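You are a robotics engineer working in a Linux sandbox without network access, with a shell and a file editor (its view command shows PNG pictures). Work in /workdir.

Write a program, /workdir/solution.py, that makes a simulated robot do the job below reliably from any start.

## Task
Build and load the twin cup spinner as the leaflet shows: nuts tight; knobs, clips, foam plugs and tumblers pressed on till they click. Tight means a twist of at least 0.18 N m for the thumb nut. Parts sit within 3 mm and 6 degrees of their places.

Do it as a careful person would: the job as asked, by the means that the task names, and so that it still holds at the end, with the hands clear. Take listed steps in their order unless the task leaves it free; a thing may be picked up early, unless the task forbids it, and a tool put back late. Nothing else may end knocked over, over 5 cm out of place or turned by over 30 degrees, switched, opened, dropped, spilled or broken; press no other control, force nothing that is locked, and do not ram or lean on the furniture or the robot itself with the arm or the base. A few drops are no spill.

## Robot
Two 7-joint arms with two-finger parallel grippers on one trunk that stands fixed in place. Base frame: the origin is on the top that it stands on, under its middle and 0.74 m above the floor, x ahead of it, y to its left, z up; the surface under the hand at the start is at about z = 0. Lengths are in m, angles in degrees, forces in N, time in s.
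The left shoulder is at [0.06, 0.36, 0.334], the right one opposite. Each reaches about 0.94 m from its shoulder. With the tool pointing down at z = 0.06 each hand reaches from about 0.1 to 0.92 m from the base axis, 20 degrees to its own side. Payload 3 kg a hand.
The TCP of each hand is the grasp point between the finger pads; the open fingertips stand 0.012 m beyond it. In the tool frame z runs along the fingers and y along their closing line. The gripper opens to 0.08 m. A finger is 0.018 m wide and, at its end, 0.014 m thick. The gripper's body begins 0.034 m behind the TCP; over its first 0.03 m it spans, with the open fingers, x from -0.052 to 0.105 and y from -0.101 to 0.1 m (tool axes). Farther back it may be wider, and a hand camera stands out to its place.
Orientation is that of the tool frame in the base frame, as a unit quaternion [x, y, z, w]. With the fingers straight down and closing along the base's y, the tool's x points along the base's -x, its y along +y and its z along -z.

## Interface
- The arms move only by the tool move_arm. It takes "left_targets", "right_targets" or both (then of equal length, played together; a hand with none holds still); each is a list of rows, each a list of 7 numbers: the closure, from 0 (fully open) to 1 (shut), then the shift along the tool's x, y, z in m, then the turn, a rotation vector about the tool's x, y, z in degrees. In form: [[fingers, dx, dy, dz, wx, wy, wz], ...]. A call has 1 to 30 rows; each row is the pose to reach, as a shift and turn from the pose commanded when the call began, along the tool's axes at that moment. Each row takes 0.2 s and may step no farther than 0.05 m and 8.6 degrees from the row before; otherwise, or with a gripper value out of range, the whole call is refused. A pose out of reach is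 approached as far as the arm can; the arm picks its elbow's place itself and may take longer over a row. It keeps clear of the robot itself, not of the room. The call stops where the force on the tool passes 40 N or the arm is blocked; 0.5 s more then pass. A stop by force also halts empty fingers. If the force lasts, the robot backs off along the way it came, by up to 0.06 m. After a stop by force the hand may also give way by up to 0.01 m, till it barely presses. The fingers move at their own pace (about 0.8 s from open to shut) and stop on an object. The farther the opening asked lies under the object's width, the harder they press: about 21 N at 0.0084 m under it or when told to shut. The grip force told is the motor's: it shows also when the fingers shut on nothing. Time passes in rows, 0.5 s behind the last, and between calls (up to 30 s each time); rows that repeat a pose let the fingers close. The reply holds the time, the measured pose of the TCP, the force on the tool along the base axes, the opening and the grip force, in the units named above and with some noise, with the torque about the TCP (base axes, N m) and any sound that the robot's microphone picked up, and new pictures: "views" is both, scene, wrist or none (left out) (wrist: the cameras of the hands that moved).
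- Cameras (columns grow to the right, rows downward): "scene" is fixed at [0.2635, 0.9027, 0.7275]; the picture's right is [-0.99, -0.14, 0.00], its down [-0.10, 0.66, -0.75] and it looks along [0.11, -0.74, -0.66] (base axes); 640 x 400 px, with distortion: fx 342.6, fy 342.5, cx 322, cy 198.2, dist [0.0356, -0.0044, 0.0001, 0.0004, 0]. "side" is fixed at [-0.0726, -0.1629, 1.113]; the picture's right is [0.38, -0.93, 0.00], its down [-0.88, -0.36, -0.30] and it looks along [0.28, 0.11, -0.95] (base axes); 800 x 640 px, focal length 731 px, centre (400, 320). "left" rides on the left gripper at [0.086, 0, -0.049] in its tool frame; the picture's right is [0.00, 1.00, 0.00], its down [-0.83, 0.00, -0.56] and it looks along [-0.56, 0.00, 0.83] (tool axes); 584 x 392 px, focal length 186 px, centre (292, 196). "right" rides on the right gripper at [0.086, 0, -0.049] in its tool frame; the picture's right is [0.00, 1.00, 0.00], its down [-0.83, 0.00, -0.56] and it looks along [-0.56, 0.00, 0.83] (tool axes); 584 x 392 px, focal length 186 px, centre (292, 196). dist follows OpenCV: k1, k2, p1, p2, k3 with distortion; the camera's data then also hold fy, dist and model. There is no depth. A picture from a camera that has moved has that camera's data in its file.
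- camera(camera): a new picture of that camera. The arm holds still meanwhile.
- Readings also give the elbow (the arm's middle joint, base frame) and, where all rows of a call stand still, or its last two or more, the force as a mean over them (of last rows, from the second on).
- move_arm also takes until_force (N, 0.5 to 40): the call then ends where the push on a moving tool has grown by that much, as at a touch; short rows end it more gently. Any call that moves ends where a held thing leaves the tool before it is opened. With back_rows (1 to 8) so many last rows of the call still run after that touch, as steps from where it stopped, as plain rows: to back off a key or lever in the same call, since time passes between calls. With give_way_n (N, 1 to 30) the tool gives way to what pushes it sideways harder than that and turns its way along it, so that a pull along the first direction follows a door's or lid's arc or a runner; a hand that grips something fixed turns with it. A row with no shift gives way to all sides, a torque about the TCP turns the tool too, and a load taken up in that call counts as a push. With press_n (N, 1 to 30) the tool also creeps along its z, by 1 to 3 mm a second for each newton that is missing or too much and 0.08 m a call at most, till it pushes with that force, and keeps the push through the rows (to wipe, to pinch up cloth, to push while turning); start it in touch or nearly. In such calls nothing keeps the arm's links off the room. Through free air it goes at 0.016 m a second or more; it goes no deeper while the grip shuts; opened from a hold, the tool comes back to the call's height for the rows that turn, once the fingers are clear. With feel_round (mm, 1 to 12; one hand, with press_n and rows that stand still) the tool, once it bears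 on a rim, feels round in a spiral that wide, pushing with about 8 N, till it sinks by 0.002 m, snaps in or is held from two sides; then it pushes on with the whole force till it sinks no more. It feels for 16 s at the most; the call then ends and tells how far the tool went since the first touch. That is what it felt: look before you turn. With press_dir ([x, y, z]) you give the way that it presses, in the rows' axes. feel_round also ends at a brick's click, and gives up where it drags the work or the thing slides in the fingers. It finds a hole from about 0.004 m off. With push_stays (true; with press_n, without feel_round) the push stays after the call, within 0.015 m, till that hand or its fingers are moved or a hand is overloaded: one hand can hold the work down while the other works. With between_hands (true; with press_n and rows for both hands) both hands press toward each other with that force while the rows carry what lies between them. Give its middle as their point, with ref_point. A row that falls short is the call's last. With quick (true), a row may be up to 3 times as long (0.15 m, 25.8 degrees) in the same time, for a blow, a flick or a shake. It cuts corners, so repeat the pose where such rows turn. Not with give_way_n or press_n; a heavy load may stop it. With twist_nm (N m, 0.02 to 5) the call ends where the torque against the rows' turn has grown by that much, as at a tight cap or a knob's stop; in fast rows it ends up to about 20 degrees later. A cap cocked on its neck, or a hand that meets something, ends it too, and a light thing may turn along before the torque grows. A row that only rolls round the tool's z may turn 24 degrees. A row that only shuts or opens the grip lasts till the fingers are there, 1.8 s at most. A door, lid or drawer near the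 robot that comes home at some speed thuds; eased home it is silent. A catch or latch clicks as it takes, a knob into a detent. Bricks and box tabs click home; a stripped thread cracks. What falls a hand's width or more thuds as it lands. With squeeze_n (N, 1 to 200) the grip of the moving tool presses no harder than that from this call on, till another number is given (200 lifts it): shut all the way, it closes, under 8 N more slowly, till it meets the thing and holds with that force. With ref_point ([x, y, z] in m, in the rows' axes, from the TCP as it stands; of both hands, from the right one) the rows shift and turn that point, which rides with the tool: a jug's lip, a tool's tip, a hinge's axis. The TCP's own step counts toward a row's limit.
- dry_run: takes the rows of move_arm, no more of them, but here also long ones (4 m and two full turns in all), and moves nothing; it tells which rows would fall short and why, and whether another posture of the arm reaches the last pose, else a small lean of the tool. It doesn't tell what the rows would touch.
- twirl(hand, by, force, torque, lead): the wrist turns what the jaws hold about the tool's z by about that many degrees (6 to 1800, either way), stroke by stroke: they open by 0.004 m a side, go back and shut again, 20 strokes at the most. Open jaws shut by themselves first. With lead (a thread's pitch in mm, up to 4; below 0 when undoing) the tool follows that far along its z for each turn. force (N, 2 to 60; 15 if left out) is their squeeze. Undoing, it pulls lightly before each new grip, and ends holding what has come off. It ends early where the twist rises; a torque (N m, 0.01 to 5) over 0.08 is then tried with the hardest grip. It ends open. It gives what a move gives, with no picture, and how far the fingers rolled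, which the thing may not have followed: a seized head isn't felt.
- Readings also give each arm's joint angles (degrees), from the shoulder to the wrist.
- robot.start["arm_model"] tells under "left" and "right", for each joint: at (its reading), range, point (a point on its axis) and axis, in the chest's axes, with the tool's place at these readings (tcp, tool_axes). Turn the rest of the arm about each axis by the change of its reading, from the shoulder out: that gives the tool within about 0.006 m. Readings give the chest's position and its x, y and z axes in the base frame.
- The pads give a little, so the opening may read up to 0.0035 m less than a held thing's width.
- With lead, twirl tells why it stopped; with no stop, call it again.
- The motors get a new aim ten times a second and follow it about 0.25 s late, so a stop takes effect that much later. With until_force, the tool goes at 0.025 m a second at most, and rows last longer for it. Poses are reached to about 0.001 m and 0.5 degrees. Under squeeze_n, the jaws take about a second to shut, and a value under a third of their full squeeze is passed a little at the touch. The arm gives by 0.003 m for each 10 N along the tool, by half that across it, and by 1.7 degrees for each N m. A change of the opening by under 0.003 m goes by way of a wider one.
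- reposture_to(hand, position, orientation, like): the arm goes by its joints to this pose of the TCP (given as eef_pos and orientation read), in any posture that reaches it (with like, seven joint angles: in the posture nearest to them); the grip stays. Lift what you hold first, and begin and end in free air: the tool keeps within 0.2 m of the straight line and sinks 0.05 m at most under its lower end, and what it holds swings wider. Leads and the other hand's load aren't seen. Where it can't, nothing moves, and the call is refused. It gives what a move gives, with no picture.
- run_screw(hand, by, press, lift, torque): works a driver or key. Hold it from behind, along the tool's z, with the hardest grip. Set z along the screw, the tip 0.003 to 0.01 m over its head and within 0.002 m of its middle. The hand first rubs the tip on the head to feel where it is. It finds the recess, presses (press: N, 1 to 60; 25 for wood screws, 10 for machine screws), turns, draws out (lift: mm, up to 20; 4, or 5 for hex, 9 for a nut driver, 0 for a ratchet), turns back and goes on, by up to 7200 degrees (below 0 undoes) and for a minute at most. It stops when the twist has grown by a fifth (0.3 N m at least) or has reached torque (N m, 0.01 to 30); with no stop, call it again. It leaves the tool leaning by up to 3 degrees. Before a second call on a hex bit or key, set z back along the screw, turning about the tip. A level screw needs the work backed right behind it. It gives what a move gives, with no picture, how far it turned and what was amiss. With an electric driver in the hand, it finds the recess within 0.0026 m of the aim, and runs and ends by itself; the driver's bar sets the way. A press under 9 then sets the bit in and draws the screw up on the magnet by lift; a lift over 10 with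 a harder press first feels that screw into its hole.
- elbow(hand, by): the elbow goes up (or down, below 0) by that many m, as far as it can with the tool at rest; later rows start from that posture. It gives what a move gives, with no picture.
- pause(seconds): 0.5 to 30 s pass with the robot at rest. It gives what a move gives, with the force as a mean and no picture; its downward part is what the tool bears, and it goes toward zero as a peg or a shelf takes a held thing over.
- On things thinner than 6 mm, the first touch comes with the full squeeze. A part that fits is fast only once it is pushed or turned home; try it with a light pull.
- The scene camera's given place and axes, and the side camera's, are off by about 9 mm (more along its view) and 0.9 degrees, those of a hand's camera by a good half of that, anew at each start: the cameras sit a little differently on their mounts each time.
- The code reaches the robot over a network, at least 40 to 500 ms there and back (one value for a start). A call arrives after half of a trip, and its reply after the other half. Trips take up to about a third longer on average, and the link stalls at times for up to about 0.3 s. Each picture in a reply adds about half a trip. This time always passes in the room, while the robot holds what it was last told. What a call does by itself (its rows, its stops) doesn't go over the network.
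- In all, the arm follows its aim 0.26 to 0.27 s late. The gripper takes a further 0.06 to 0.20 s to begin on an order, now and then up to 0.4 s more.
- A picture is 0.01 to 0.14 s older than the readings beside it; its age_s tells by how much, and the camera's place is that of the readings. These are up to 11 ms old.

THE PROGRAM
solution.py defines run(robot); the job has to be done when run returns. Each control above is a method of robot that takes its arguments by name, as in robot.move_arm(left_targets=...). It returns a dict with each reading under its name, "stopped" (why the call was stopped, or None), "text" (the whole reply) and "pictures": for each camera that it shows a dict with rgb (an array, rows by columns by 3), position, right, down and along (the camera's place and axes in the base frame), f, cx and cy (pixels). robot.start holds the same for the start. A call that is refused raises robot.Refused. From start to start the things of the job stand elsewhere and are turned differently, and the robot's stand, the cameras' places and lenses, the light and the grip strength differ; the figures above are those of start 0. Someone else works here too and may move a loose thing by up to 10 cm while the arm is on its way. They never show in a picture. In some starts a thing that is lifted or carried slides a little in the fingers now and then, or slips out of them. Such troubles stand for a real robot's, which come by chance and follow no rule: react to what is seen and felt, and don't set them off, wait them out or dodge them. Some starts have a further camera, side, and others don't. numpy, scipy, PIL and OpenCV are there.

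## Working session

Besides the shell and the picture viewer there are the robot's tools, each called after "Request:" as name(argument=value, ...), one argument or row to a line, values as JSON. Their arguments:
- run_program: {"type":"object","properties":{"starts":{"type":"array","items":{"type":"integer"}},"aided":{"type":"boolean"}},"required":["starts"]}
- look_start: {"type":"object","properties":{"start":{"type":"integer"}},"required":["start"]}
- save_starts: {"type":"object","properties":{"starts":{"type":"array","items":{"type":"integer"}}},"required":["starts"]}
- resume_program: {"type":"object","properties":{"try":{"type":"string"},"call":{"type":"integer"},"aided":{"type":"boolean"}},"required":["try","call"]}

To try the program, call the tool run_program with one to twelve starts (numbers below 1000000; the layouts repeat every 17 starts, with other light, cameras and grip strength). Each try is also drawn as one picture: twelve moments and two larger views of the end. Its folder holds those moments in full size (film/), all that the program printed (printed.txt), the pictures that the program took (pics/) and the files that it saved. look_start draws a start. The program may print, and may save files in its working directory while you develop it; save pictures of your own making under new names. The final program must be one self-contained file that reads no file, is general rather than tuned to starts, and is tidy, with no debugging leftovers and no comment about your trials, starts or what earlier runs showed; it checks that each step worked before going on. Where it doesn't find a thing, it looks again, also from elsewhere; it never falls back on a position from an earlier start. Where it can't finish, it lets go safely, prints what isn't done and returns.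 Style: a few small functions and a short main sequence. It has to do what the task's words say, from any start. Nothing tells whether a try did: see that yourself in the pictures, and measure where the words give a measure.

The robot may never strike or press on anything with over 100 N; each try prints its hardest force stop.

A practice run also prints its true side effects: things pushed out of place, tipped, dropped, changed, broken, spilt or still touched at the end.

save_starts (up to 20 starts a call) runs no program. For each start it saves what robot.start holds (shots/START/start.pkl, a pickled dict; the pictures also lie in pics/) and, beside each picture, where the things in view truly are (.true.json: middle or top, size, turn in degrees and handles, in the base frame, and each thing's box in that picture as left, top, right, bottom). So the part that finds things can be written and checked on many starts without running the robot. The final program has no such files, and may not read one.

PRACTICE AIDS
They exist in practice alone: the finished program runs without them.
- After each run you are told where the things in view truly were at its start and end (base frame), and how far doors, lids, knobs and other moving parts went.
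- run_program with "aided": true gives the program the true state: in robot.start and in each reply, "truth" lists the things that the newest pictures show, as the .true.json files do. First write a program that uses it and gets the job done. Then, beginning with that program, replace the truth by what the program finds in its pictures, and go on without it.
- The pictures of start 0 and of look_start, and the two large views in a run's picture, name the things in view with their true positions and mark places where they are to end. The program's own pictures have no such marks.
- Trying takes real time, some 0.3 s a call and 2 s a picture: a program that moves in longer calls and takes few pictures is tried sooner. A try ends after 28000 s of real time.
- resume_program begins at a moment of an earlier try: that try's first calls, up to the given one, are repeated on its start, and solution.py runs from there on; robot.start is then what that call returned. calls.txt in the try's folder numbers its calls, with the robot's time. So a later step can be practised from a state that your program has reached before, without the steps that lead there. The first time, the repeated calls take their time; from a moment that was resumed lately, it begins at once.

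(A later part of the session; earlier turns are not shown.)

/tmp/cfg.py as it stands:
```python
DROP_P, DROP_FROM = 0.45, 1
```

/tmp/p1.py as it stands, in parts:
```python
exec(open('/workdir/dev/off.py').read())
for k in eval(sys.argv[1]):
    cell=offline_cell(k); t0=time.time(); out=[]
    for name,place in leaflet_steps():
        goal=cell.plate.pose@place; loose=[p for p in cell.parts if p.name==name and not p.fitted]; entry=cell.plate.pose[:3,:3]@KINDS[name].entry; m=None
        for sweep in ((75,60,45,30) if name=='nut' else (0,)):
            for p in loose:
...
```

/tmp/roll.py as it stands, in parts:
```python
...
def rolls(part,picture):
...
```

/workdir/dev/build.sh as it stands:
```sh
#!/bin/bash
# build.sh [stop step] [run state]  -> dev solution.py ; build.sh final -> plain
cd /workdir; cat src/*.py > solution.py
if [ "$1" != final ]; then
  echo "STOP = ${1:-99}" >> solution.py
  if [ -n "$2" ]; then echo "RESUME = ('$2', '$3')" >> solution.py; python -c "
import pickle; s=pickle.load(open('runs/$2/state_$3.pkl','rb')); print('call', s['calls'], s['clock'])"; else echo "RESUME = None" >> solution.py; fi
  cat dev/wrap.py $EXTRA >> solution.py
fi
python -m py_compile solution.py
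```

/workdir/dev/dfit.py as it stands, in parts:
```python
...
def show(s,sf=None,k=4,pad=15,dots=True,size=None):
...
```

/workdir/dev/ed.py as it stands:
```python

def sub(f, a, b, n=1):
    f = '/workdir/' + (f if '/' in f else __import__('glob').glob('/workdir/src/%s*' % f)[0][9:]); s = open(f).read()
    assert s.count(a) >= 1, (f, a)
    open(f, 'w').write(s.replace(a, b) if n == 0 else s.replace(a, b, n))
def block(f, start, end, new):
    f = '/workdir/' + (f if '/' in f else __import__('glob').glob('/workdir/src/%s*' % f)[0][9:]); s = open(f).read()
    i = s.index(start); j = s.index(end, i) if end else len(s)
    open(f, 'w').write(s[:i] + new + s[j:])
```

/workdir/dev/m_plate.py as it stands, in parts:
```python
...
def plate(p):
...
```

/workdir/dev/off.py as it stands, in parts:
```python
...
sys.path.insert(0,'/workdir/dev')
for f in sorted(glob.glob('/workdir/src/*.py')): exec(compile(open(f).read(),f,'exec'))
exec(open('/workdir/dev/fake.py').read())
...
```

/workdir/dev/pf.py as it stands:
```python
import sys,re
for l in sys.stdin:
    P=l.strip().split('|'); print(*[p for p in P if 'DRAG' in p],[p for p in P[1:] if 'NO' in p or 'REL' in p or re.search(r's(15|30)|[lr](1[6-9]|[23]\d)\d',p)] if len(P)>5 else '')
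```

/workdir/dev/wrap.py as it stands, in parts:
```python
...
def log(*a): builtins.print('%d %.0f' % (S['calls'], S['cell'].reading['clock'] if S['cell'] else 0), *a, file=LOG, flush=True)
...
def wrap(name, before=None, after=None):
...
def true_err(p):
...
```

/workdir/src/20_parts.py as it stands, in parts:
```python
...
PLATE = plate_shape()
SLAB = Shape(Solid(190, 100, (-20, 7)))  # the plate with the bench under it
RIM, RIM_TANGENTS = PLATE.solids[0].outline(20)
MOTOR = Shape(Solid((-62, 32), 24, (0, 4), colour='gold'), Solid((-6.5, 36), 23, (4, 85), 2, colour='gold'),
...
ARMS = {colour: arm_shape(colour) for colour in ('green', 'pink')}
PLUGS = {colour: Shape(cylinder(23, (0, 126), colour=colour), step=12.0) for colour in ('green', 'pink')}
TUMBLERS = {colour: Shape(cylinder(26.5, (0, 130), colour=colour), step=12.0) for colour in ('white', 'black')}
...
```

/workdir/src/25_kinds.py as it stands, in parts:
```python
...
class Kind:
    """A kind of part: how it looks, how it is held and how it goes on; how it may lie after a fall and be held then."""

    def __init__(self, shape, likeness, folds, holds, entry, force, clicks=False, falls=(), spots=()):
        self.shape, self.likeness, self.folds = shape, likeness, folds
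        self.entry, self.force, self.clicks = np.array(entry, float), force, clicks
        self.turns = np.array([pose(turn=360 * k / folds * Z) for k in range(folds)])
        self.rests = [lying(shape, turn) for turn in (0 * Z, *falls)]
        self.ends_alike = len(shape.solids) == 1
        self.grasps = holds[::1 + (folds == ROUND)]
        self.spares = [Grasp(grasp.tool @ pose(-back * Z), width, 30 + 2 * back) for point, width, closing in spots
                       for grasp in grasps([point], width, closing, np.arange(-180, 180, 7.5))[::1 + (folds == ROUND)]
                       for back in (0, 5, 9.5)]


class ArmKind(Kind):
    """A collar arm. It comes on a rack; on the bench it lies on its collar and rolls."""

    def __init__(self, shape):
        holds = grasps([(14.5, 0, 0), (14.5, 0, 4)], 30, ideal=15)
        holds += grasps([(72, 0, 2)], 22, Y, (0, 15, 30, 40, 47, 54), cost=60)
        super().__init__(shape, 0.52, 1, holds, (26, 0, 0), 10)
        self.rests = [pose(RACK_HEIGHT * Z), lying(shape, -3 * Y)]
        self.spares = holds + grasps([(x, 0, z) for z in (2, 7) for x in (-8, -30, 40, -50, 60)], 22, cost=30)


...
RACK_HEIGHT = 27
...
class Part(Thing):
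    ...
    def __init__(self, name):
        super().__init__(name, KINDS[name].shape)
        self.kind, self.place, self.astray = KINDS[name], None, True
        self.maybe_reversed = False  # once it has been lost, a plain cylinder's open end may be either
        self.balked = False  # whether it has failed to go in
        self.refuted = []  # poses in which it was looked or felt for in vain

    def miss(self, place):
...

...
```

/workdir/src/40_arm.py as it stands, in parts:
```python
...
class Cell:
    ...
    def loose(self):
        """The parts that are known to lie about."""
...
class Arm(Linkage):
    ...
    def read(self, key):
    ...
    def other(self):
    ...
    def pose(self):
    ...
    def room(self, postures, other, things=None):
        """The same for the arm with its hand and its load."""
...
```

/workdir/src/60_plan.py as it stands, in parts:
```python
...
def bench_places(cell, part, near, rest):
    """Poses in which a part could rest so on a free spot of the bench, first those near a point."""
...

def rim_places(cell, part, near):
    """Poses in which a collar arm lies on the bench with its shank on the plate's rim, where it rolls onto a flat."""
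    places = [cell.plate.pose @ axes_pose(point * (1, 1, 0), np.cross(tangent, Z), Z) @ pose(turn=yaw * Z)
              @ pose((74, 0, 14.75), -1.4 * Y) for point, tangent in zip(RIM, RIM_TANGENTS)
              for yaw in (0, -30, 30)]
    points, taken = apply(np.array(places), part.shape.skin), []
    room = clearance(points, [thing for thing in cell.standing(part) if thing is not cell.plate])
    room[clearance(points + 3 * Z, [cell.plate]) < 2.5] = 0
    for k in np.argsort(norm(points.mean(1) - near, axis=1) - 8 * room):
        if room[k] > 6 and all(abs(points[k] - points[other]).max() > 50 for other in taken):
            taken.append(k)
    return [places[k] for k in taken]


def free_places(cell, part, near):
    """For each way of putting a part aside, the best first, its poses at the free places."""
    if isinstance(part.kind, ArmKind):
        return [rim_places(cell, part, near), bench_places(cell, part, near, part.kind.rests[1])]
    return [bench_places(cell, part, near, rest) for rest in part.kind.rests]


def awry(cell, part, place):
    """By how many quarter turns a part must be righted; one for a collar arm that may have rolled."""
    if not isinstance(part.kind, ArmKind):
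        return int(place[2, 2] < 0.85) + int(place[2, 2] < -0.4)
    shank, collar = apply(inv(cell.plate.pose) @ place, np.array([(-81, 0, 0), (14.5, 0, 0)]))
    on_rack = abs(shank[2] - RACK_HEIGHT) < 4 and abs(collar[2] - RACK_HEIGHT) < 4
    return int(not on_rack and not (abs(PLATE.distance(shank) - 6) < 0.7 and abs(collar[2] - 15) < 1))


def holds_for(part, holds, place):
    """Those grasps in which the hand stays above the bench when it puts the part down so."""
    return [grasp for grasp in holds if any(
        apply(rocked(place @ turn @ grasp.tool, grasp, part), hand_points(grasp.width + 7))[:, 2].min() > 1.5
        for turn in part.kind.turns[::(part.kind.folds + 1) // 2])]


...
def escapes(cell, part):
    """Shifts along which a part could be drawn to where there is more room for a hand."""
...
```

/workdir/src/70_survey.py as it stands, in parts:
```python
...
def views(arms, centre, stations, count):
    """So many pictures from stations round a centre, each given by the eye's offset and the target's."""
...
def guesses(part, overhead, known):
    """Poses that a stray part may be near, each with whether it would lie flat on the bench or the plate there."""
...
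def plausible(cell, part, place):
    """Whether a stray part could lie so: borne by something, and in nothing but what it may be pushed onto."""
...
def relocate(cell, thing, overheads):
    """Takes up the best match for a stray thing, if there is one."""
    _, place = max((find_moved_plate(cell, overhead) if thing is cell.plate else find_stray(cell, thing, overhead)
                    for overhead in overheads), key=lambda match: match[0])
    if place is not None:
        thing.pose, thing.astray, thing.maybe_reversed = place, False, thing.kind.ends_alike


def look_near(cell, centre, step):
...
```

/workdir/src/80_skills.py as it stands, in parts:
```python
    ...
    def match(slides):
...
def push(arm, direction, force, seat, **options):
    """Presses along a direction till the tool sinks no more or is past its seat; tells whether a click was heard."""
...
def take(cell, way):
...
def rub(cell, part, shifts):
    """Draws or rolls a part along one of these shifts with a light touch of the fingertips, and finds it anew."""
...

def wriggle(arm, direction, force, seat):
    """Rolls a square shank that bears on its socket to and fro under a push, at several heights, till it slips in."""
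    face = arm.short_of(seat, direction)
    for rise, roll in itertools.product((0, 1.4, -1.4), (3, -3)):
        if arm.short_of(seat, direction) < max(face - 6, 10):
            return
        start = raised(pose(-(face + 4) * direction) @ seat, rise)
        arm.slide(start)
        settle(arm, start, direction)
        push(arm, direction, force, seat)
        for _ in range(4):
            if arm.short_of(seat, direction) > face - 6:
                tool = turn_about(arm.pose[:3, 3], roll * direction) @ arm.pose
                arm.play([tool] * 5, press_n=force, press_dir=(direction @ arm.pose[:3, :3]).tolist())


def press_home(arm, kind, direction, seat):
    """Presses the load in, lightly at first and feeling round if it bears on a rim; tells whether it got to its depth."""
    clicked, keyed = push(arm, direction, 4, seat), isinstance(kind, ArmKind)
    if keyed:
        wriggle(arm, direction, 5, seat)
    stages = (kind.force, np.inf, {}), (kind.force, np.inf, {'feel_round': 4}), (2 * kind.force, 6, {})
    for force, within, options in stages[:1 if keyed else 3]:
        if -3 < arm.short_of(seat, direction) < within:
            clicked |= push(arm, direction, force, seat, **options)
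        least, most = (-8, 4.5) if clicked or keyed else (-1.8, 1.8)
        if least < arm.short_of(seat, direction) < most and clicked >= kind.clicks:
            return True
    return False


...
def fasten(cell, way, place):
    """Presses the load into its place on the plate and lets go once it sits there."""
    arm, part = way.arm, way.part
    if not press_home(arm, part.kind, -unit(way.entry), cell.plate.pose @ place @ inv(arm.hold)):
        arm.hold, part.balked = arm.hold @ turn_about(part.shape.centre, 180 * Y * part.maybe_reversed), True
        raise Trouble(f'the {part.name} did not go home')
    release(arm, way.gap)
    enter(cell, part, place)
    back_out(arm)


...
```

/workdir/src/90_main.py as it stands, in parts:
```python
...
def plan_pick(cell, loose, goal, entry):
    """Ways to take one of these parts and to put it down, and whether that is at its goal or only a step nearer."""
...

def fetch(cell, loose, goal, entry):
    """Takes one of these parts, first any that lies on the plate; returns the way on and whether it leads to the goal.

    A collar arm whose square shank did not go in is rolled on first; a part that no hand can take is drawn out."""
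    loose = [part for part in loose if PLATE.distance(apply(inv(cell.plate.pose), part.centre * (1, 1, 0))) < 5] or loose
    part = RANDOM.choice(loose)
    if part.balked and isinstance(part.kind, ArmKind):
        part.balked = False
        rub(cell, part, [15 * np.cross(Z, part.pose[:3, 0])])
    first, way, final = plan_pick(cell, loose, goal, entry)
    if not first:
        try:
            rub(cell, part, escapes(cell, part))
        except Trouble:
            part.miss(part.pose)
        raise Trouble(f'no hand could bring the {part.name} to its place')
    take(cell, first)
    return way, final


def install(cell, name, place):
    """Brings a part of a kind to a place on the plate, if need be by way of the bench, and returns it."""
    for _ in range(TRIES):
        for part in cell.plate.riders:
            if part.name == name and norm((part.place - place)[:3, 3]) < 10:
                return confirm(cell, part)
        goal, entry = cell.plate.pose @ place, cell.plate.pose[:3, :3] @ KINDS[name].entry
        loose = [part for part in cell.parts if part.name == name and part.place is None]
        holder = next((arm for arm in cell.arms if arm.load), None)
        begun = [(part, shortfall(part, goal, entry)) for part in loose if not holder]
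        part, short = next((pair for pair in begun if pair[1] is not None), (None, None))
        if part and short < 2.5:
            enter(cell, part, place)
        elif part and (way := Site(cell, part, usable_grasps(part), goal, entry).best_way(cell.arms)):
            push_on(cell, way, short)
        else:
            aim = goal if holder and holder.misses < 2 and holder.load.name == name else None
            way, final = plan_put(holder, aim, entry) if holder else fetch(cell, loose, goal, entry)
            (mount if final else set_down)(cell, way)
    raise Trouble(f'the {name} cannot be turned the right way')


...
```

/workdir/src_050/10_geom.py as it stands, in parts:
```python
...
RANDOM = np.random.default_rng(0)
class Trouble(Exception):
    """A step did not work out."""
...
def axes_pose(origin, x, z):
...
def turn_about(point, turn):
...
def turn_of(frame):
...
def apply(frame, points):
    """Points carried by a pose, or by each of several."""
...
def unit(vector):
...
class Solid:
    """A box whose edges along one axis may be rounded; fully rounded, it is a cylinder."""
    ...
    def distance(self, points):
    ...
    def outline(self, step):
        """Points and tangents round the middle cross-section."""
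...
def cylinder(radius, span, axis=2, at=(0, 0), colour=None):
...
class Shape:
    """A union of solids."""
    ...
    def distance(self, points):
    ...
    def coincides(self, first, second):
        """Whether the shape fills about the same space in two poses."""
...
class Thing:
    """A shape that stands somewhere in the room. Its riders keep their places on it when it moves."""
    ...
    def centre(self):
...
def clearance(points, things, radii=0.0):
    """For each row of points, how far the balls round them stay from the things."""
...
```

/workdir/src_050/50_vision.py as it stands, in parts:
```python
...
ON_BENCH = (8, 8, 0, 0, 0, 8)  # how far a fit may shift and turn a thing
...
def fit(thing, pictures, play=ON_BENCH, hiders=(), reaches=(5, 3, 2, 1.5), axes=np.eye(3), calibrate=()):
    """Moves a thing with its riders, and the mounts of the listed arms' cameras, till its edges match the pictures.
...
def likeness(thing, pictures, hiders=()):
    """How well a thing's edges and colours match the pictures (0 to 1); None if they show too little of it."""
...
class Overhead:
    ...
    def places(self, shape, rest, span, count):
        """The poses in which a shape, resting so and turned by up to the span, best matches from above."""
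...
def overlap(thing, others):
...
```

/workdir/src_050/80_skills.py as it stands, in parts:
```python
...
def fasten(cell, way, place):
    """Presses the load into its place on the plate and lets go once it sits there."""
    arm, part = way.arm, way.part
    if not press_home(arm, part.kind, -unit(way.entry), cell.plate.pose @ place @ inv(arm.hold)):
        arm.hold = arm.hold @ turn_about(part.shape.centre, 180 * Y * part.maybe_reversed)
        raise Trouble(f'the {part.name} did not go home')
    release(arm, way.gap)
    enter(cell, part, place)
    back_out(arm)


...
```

View /workdir/v/a.png

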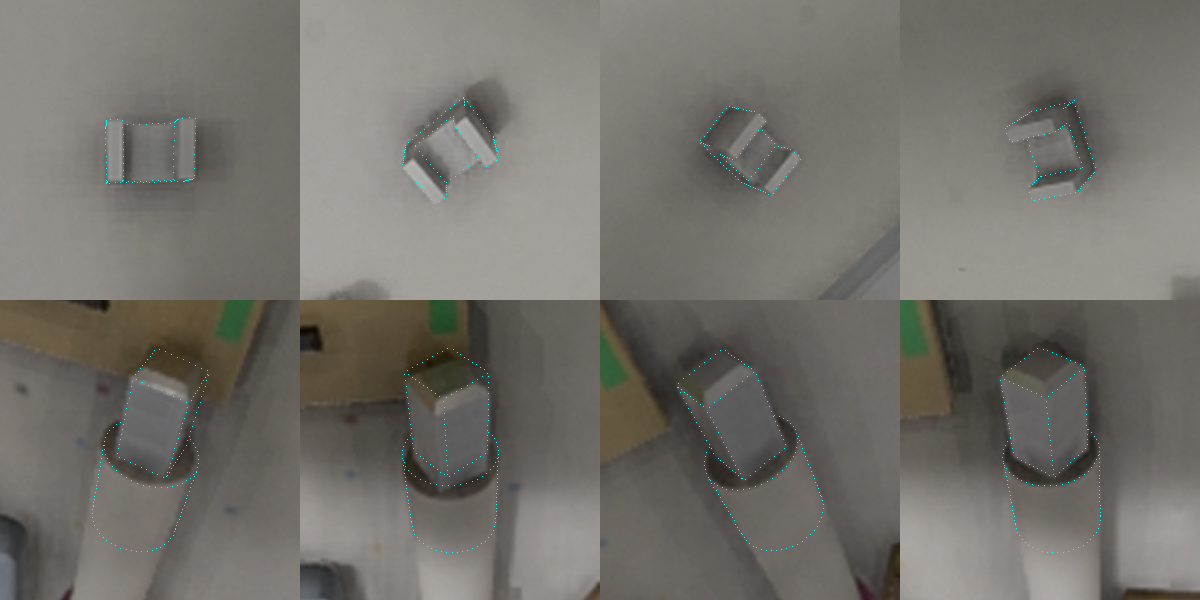

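```bash
cd /workdir; python - <<'E'
exec(open('dev/ed.py').read())
block('70', "def plausible(", "\n\ndef find_moved_plate", '''def plausible(cell, part, place):
    """Whether a stray part could lie so: borne from below, and in nothing but what it may be pushed onto."""
    thing, points, standing = Thing(part.name, part.shape, place), apply(place, part.shape.skin)[None], cell.standing()
    solid = [Thing('slab', SLAB, cell.plate.pose), *cell.loose()] + (cell.plate.riders if part.kind.entry[2] else [])
    depth = -min(points[..., 2].min(), clearance(points, solid)[0],
                 clearance(np.vstack([apply(other.pose, other.shape.skin) for other in solid])[None], [thing])[0])
    return (min(points[..., 2].min(), clearance(points, standing)[0]) < 3.5 and depth < 4.1
            and not overlap(thing, [other for other in standing if other.name == part.name]))


def find_stray(cell, part, overhead):
    """The merit and the pose of the best match for a part that may lie in any way; near and plain poses are preferred."""
    known, matches = cell.standing(cell.room['rack']), [(0, None)]
    for place, flat in guesses(part, overhead, known):
        thing = Thing(part.name, part.shape, place)
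        for play, handicap in ((ON_BENCH, 0), ((8, 8, 8, 0, 0, 8), 0.04), ((4, 4, 4, 8, 8, 4), 0.08))[not flat:]:
            fit(thing, overhead.pictures, play, known, (5, 3, 2))
            score = ((likeness(thing, overhead.pictures, known) or 0) - handicap) / part.kind.likeness
            if score > 0.55 and plausible(cell, part, thing.pose):
                doubts = sum(part.shape.coincides(thing.pose, other) for other in part.refuted)
                matches.append((score * 0.8 ** (doubts + norm((thing.centre - part.centre)[:2]) / 400), thing.pose))
            if score < 0.2:
                break
    return max(matches, key=lambda match: match[0])
''')
E
grep -c 'set_down.*arm' runs/050*/log.txt runs/040*/log.txt runs/048*/log.txt | tr '\n' ' ' | sed 's/runs.//g; s/.log.txt//g'
```

```text
050_start119:0 050_start120:0 050_start121:1 050_start124:1 050_start125:1 050_start133:2 050_start135:1 040_start68:0 040_start69:0 040_start70:0 040_start71:1 040_start73:0 040_start74:0 040_start77:1 040_start79:1 040_start80:1 040_start81:1 040_start82:1 040_start84:0 048_start69:0 048_start70:0 048_start74:0 048_start82:0 048_start86:0 
```

```bash
cd /workdir; python - <<'E'
exec(open('dev/ed.py').read())
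block('70', "def plausible(", "\n\ndef find_stray", '''def plausible(cell, part, place):
    """Whether a stray part could lie so: borne by something, and in nothing but what it may be pushed onto."""
    thing, points, standing = Thing(part.name, part.shape, place), apply(place, part.shape.skin)[None], cell.standing()
    solid = [Thing('slab', SLAB, cell.plate.pose), *cell.loose()] + (cell.plate.riders if part.kind.entry[2] else [])
    lowest, twins = points[..., 2].min(), [other for other in standing if other.name == part.name]
    return (min(lowest, clearance(points, standing)[0]) < 3.5 and min(lowest, clearance(points, solid)[0]) > -4.1
            and not overlap(thing, twins) and not any(overlap(other, [thing]) for other in cell.loose()))
''')
block('60', "def rim_places(", "\n\ndef holds_for", '''def free_places(cell, part, near):
    """For each way in which a part rests on the bare bench, the best first, its poses at the free places."""
    return [bench_places(cell, part, near, rest) for rest in part.kind.rests[part.kind.keyed:]]


def awry(part, place):
    """By how many quarter turns a part must be righted; one for a collar arm that lies on anything but rack or bench."""
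    if part.kind.keyed:
        return int(all(abs((place - rest)[2] @ SHANK_AND_COLLAR).max() > 4 for rest in part.kind.rests))
    return int(place[2, 2] < 0.85) + int(place[2, 2] < -0.4)
''')
import re,glob
for f in glob.glob('src/*.py'):
    s=open(f).read(); s=s.replace('awry(cell, ','awry('); open(f,'w').write(s)
sub('60', "abs((place - rest)[2] @ SHANK_AND_COLLAR).max() > 4", "abs(apply(place - rest, np.outer((-60, 15), X))[:, 2]).max() > 4")
sub('20', "RIM, RIM_TANGENTS = PLATE.solids[0].outline(20)", "RIM = PLATE.solids[0].outline(20)[0]")
sub('20', "PLUGS = {", "SHANK = Shape(Solid((-83.5, -63), 6, 6, colour='steel'), cylinder(11, (-63, -40), 0), step=4.0)\nPLUGS = {")
sub('25', '''be held then."""

    def __init__(self, shape, likeness''', '''be held then."""
    keyed = False

    def __init__(self, shape, likeness''')
sub('25', '''"""A collar arm. It comes on a rack; on the bench it lies on its collar and rolls."""
''', '''"""A collar arm, whose square shank goes into a socket. It comes on a rack; on the bench it lies on its collar."""
    keyed = True
''')
sub('25', "        self.balked = False  # whether it has failed to go in\n", "")
sub('80', "        arm.hold, part.balked = arm.hold @ turn_about(part.shape.centre, 180 * Y * part.maybe_reversed), True\n", "        arm.hold = arm.hold @ turn_about(part.shape.centre, 180 * Y * part.maybe_reversed)\n")
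sub('80', '''    clicked, keyed = push(arm, direction, 4, seat), isinstance(kind, ArmKind)
    if keyed:''', '''    clicked = push(arm, direction, 4, seat)
    if kind.keyed:''')
sub('80', "1 if keyed else 3", "1 if kind.keyed else 3")
sub('80', "clicked or keyed", "clicked or kind.keyed")
sub('80', "def wriggle(", '''def roll_of(cell, part):
    """By how much a collar arm's shank is rolled from level, as seen from its end; zero if that doesn't show."""
    axes = part.pose[:3, :3]
    stations = [(*(side * axes[:, 1] - back * axes[:, 0] + height * Z), *(30 * axes[:2, 0]))
                for back, height in ((75, 105), (55, 125), (20, 130), (70, 170)) for side in (0, -30, 30)]
    pictures, trials = views(cell.arms, apply(part.pose, -80 * X)[0], stations, 1), [(0.45, 0)]
    for roll in range(-45, 45, 10):
        shank = Thing('shank', SHANK, part.pose @ pose(turn=roll * X))
        found = fit(shank, pictures, (2, 2, 1, 5, 0, 1), reaches=(6, 4, 2.5, 1.5), axes=axes)
        trials.append((found, turn_of(inv(part.pose) @ shank.pose)[0] + np.degrees(np.arcsin(axes[2, 1]))))
    return max(trials)[1]


def square(cell, part):
    """Rolls a collar arm on the bench till its shank lies level."""
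    for _ in range(5):
        roll = roll_of(cell, part)
        if abs(roll) < 8:
            return
        rub(cell, part, [(0.5 * roll + 1.5 * np.sign(roll)) * np.cross(Z, part.pose[:3, 0])])


def wriggle(''')
block('90', "def fetch(", "\n\ndef install", '''def fetch(cell, loose, goal, entry):
    """Takes one of these parts, first any that lies on the plate; returns the way on and whether it leads to the goal."""
    loose = [part for part in loose if SLAB.distance(apply(inv(cell.plate.pose), part.centre * (1, 1, 0))) < 5] or loose
    part = RANDOM.choice(loose)
    if part.kind.keyed and part.centre[2] < RACK_HEIGHT - 6 and not awry(part, part.pose):
        square(cell, part)
    first, way, final = plan_pick(cell, loose, goal, entry)
    if not first:
        draw_out(cell, part)
        raise Trouble(f'no hand could bring the {part.name} to its place')
    take(cell, first)
    return way, final
''')
sub('80', "def roll_of(", '''def draw_out(cell, part):
    """Draws a part that no hand can take to where there is more room, or else doubts that it lies there."""
    try:
        rub(cell, part, escapes(cell, part))
    except Trouble:
        part.miss(part.pose)
        raise


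def roll_of(''')
E
cat >> dev/wrap.py <<'E'
wrap('roll_of', None, lambda c, o, cell, p: log('  roll %.0f' % o, true_err(p)))
E
sed -i 's/awry(cell,/awry(/' dev/*.py; grep -n 'isinstance' src/*.py
export OMP_NUM_THREADS=1; (timeout 570 python dev/p1.py "[17,19,21,23,25,27,29,31,33]" > /tmp/o1 2>&1 &  timeout 570 python dev/p1.py "[18,20,22,24,26,28,30,32]" > /tmp/o2 2>&1; wait); cat /tmp/o1 /tmp/o2 | python dev/pf.py | cut -c1-260
```

```text
0 18 DRAG [34. 32.] 0 ['mot l133 75/75 REL', 'nut l45 27/27 s30 l55 27', 'nut l74 54/54 s30 l168 -27']
2 16 DRAG [-14.  -3.] 3 ['nut r76 36/36 s15 r85 54', 'tra r60 15/15 REL', 'arm r35 0/-3 REL', 'cli l5 -15/-15 REL', 'cli r174 45/45']
4 16 DRAG [-10.  -1.] 2 ['nut l58 -18/-18 s15 r92 54', 'arm r31 15/12 REL', 'cli l15 -30/-30 REL', 'cli r171 45/45']
6 21 DRAG [72. -9.] 2 ['tra r129 30/30 REL', 'arm r12 0/-3 REL', 'cli l21 -30/-30 REL', 'cli r189 45/45']
8 17 DRAG [-15.  -1.] 3 ['nut l63 18/18 s30 l60 0', 'sad l65 45/45 REL', 'tra r42 30/30 REL', 'arm r18 15/12 REL']
10 17 DRAG [12. -1.] 0 ['sad l0 0/0 REL', 'tra r51 15/15 REL', 'arm r31 15/18 REL', 'cli r191 45/45']
12 20 DRAG [-26.   0.] 3 ['arm r30 30/27 REL', 'cli r28 30/30 REL', 'cli r174 45/45']
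14 26 DRAG [ 22. -12.] -5 ['nut l39 54/48 REL', 'sad l38 0/0 REL', 'tra r81 30/30 REL', 'tra r16 30/30 REL', 'tra r135 30/30 REL', 'tra r164 45/45', 'arm r21 15/12 REL', 'arm r9 12/12 REL', 'arm r30 15/12 REL', 'arm r230 51/54']
16 20 DRAG [-12.  -1.] 0 ['plu r53 60/60 REL', 'plu r23 30/30 REL', 'tra r97 45/45 REL', 'arm r40 0/-3 REL']
1 21 DRAG [ 79. -15.] -12 ['mot l114 75/75 REL', 'nut l21 27/27 REL', 'nut r48 -18/-18 s30 r89 -27']
3 15 DRAG [-15.  -1.] 3 ['tra r167 45/45 REL', 'arm r11 0/-3 REL', 'plu r160 -30/61']
5 19 DRAG [-4. 14.] -5 ['sad l9 0/0 REL', 'arm r17 15/12 REL', 'cli r-2 0/0 REL', 'cli r162 45/45']
7 18 DRAG [2. 2.] 5 ['mot l133 75/75 REL', 'nut l19 36/36 s30 l55 27']
9 13 DRAG [0. 0.] 0 ['nut r21 36/36 s30 l44 -27', 'arm r22 15/12 REL']
11 24 DRAG [-21.  -8.] -2 ['nut r1 0/0 REL', 'cli r38 15/15 REL', 'cli l-5 0/0 REL', 'plu r32 30/30 REL', 'tra r111 45/45 REL', 'arm r12 15/12 REL', 'arm r28 0/-3 REL']
13 18 DRAG [24.  3.] 0 ['kno l39 0/0 REL', 'arm r20 15/12 REL', 'cli l8 -15/-15 REL', 'cli r171 45/45']
15 22 DRAG [-11.   1.] -2 ['sad l18 0/0 REL', 'arm r37 15/18 REL', 'cli r222 45/45']
```

```bash
cd /workdir; python - <<'E'
exec(open('dev/ed.py').read())
sub('80', " + np.degrees(np.arcsin(axes[2, 1]))))", "))")
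sub('70', '''    if place is not None:
        thing.pose, thing.astray''', '''    if place is not None:
        if thing.kind.keyed:  # its roll doesn't show from so far
            place = axes_pose(place[:3, 3], place[:3, 0], unit(Z - place[2, 0] * place[:3, 0]))
        thing.pose, thing.astray''')
E
echo "DROP_P, DROP_FROM = 1.0, 13" > /tmp/cfg.py; EXTRA="/tmp/cfg.py dev/stress.py" dev/build.sh 99 050_start133 13
```

```text
call 839 1668.8
```

Request:
resume_program(
  try="050_start133",
  call=839,
  aided=true,
)

```text
start 133: the program ran to its end; ended at 3663 s after 1087 calls; force stops 0; side effects: none; picture: runs/052_start133/film.png
truly, at the start (base frame, m): spinner base plate middle [0.291, -0.273, 0.01], turned -78.0 degrees; support bridge middle [0.237, 0.158, 0.021], turned -94.0 degrees; spinner motor middle [0.147, 0.047, 0.048], turned -75.0 degrees; bearing saddle middle [0.53, 0.009, 0.015], turned -91.0 degrees; drip tray middle [0.181, -0.59, 0.008], turned -85.0 degrees; pink collar arm middle [0.383, -0.58, 0.027], turned 177.0 degrees; spinner motor middle [0.276, 0.028, 0.048], turned -75.0 degrees; bearing saddle middle [0.489, 0.179, 0.015], turned -78.0 degrees; drip tray middle [0.274, -0.584, 0.008], turned -101.0 degrees; green collar arm middle [0.441, -0.584, 0.027], turned -3.0 degrees; speed knob middle [0.398, -0.016, 0.009], turned -86.0 degrees; keeper clip middle [0.45, -0.017, 0.027], turned -101.0 degrees; pink foam plug middle [0.117, -0.726, 0.064], turned -94.0 degrees; black skinny tumbler middle [0.257, -0.812, 0.065], turned -112.0 degrees; speed knob middle [0.353, -0.015, 0.009], turned -105.0 degrees; keeper clip middle [0.432, 0.066, 0.027], turned -74.0 degrees
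truly, at the end (base frame, m): spinner base plate middle [0.311, -0.283, 0.01], turned -84.0 degrees; support bridge middle [0.309, -0.268, 0.028], turned -84.0 degrees; spinner motor middle [0.239, -0.165, 0.055], turned -85.0 degrees; bearing saddle middle [0.25, -0.274, 0.056], turned -84.0 degrees; drip tray middle [0.262, -0.389, 0.015], turned -84.0 degrees; pink collar arm middle [0.252, -0.29, 0.068], turned 6.0 degrees; spinner motor middle [0.358, -0.154, 0.055], turned -85.0 degrees; bearing saddle middle [0.369, -0.262, 0.056], turned -84.0 degrees; drip tray middle [0.381, -0.377, 0.015], turned 96.0 degrees; green collar arm middle [0.37, -0.279, 0.068], turned -84.0 degrees; speed knob middle [0.36, -0.168, 0.102], turned -95.0 degrees; keeper clip middle [0.369, -0.262, 0.063], turned 96.0 degrees; pink foam plug middle [0.26, -0.373, 0.067], turned -177.0 degrees; black skinny tumbler middle [0.262, -0.384, 0.067], turned 9.0 degrees; speed knob middle [0.24, -0.179, 0.102], turned -129.0 degrees; keeper clip middle [0.249, -0.274, 0.063], turned 96.0 degrees
resumed, posture off by [0.0, 0.0]
step 20 cpu 227 MB 241 | d not go home | 18@1628 slid pink plug [0. 0. 0.] -3.0 was 0.60 | 18@1646 slid pink plug [0.8 0.  0.8] -3.7 was 0.52 | 19 DROP | 19@1697 Trying again: fell | 20 DROP | 20@1753 Trying again: fell | 20@1775 black tumbler has slid in the fingers | 20@1802 Trying again: no hand could bring the black tumbler to its place | 20@1846 black tumbler did not go home | 20@1913 The spinner is built and loaded.
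```

```bash
cd /workdir; uptime; ps aux --sort=-%cpu | head -5 | cut -c1-160; W=200 python dev/sum.py runs/052_start133; grep -E '== step' runs/052_start133/log.txt; ls -l --time-style=full-iso runs/052_start133 runs/051_start3 | awk '{print $7, $9}' | cut -c1-8,19- | tr '\n' ' '; echo; ls runs/052_start133/pics/*.png | wc -l; ls runs/051_start3/pics/*.png | wc -l; for s in 119 121 133 135; do grep -c camera runs/050_start$s/calls.txt; done; grep -E 'roll|rub' runs/052_start133/log.txt | cut -c1-130
```

```text
 14:37:57 up  2:28,  0 users,  load average: 0.00, 0.00, 0.00
USER       PID %CPU %MEM    VSZ   RSS TTY      STAT START   TIME COMMAND
root      2121  0.3  0.0      0     0 ?        I    13:26   0:14 [kdamond.0]
root         1  0.2  0.3  65436 12764 ?        S<Ll 12:09   0:26 /process_api --firecracker-init --addr 0.0.0.0:2024 --max-ws-buffer-size 32768 --block-local-co
root        61  0.0  0.0      0     0 ?        I    12:09   0:00 [kworker/1:2-virtio_vsock]
052_start133
   13 green arm @839: set DROPt(407,197,178) set
   14 pink arm @1054: set DROPd(-319,-39,89)
   15 clip @1133: DROPt(-262,157,173)
   16 clip @1192: set DROPt(-274,-70,96) set
   17 green plug @1286: DROPt(197,25,171) set touch nohome setx3
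   18 pink plug @1464: DROPd(154,-60,116) notthere set notthere set elsew nohome setx2 s set s
   19 white tumbler @1685: DROPl(450,39,111)
   20 black tumbler @1735: DROPd(218,-60,97) set SLID set no hand could bring the black  set nohome setx2 DONE
839 1664 == step 12 <lambda>  cpu 3
839 1664 == step 12 <lambda>  cpu 3
839 1664 == step 13 install green arm cpu 3
1054 2093 == step 14 install pink arm cpu 73
1133 2235 == step 15 install clip cpu 102
1192 2332 == step 16 install clip cpu 114
1286 2494 == step 17 install green plug cpu 129
1464 2847 == step 18 install pink plug cpu 158
1685 3262 == step 19 install white tumbler cpu 198
1735 3351 == step 20 install black tumbler cpu 205
    00:00:00 calls.txt 12:32:37 film 00:00:00 film.png 12:31:52 log.txt 12:31:52 looks.pkl 12:31:52 pics 12:31:52 printed.txt 12:28:20 shank0.png 12:29:38 shank1.png 12:30:52 shank2.png 12:31:52 shank3.png 12:16:29 solution.py 12:19:47 state_00.pkl       00:00:00 calls.txt 14:37:03 film 00:00:00 film.png 14:33:26 log.txt 14:33:34 looks.pkl 14:33:25 pics 14:33:34 printed.txt 12:37:43 solution.py 13:26:53 state_12.pkl 13:26:53 state_13.pkl 13:38:46 state_14.pkl 13:43:02 state_15.pkl 13:46:02 state_16.pkl 13:51:20 state_17.pkl 14:03:13 state_18.pkl 14:17:26 state_19.pkl 14:20:52 state_20.pkl 
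285
74
201
246
218
212
865 1710   roll 14 true[0.3 0.9 -0.3]
865 1710 rub green arm right tilt 0 at [-5.4 -8.7 28.1] by [ 8.4 -1.9  0. ] from [ 544.7 -632.9   14.3]
886 1755   roll 32 true[-0.3 0.6 -0.3]
886 1755 rub green arm right tilt 0 at [-4.9 -9.  28.1] by [17.4 -3.   0. ] from [ 562.3 -635.6   14.3]
907 1803   roll -25 true[0.2 0.8 -0.3]
907 1803 rub green arm right tilt 0 at [-4.6 -9.2 28.1] by [-14.   2.   0.] from [ 576.8 -637.8   14.3]
926 1841   roll 25 true[0.4 0.6 -0.3]
926 1841 rub green arm right tilt 0 at [-4.8 -9.1 28.1] by [13.6 -2.1  0. ] from [ 564.6 -635.6   14.3]
944 1876   roll 29 true[0.3 0.8 -0.3]
944 1876 rub green arm right tilt 0 at [-5.  -9.  28.1] by [15.8 -2.8  0. ] from [ 563.7 -634.8   14.3]
984 1956   roll 18 true[-0.4 -1.6 -0.3]
984 1956 rub green arm right tilt 0 at [ 9.7 -3.3 28.1] by [ 0.  10.4  0. ] from [270.4  29.6  14.3]
1002 1992   roll 17 true[-0.7 0.1 -0.3]
1002 1992 rub green arm right tilt 0 at [ 9.6 -3.6 28.1] by [ 0.2 10.1  0. ] from [269.7  28.9  14.3]
1019 2029   roll 4 true[-0.8 -0.5 -0.3]
1087 2153   roll -37 true[-0.4 -0.8 -0.3]
1087 2153 rub pink arm right tilt 0 at [17.8  6.8 27.3] by [ -0.1 -19.9   0. ] from [229.4  23.8  14.3]
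1106 2195   roll 6 true[-0.5 -0.3 -0.3]
1785 3431 rub black tumbler right tilt 20 at [  9.1 -11.8  79.6] by [-20.  -67.1   0. ] from [ 270.6 -629.3   65. ]
```

```bash
cd /workdir; wc -l src/*.py; free -m; nproc; cat dev/build.sh; ls dev runs | tail -70
```

```text
   255 src/10_geom.py
    54 src/20_parts.py
   129 src/25_kinds.py
   138 src/30_kin.py
   257 src/40_arm.py
   257 src/50_vision.py
   282 src/60_plan.py
   257 src/70_survey.py
   477 src/80_skills.py
   142 src/90_main.py
  2248 total
               total        used        free      shared  buff/cache   available
Mem:            3984         294        3633          13         279        3690
Swap:              0           0           0
2
#!/bin/bash
# build.sh [stop step] [run state]  -> dev solution.py ; build.sh final -> plain
cd /workdir; cat src/*.py > solution.py
if [ "$1" != final ]; then
  echo "STOP = ${1:-99}" >> solution.py
  if [ -n "$2" ]; then echo "RESUME = ('$2', '$3')" >> solution.py; python -c "
import pickle; s=pickle.load(open('runs/$2/state_$3.pkl','rb')); print('call', s['calls'], s['clock'])"; else echo "RESUME = None" >> solution.py; fi
  cat dev/wrap.py $EXTRA >> solution.py
fi
python -m py_compile solution.py
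034_start35
034_start36
034_start38
034_start39
034_start42
034_start43
034_start45
034_start48
034_start50
035_start6
036_start51
036_start52
036_start53
036_start54
036_start57
036_start58
036_start59
036_start61
036_start62
036_start63
036_start64
036_start66
037_start57
037_start6
038_start25
038_start8
039_start57
039_start6
040_start68
040_start69
040_start70
040_start71
040_start73
040_start74
040_start77
040_start79
040_start80
040_start81
040_start82
040_start84
042_start74
043_start74
044_start74
045_start74
046_start74
047_start74
048_start69
048_start70
048_start74
048_start82
048_start86
049_start102
049_start103
049_start104
049_start105
049_start107
049_start108
049_start110
049_start113
049_start116
049_start118
050_start119
050_start120
050_start121
050_start124
050_start125
050_start133
050_start135
051_start3
052_start133
```

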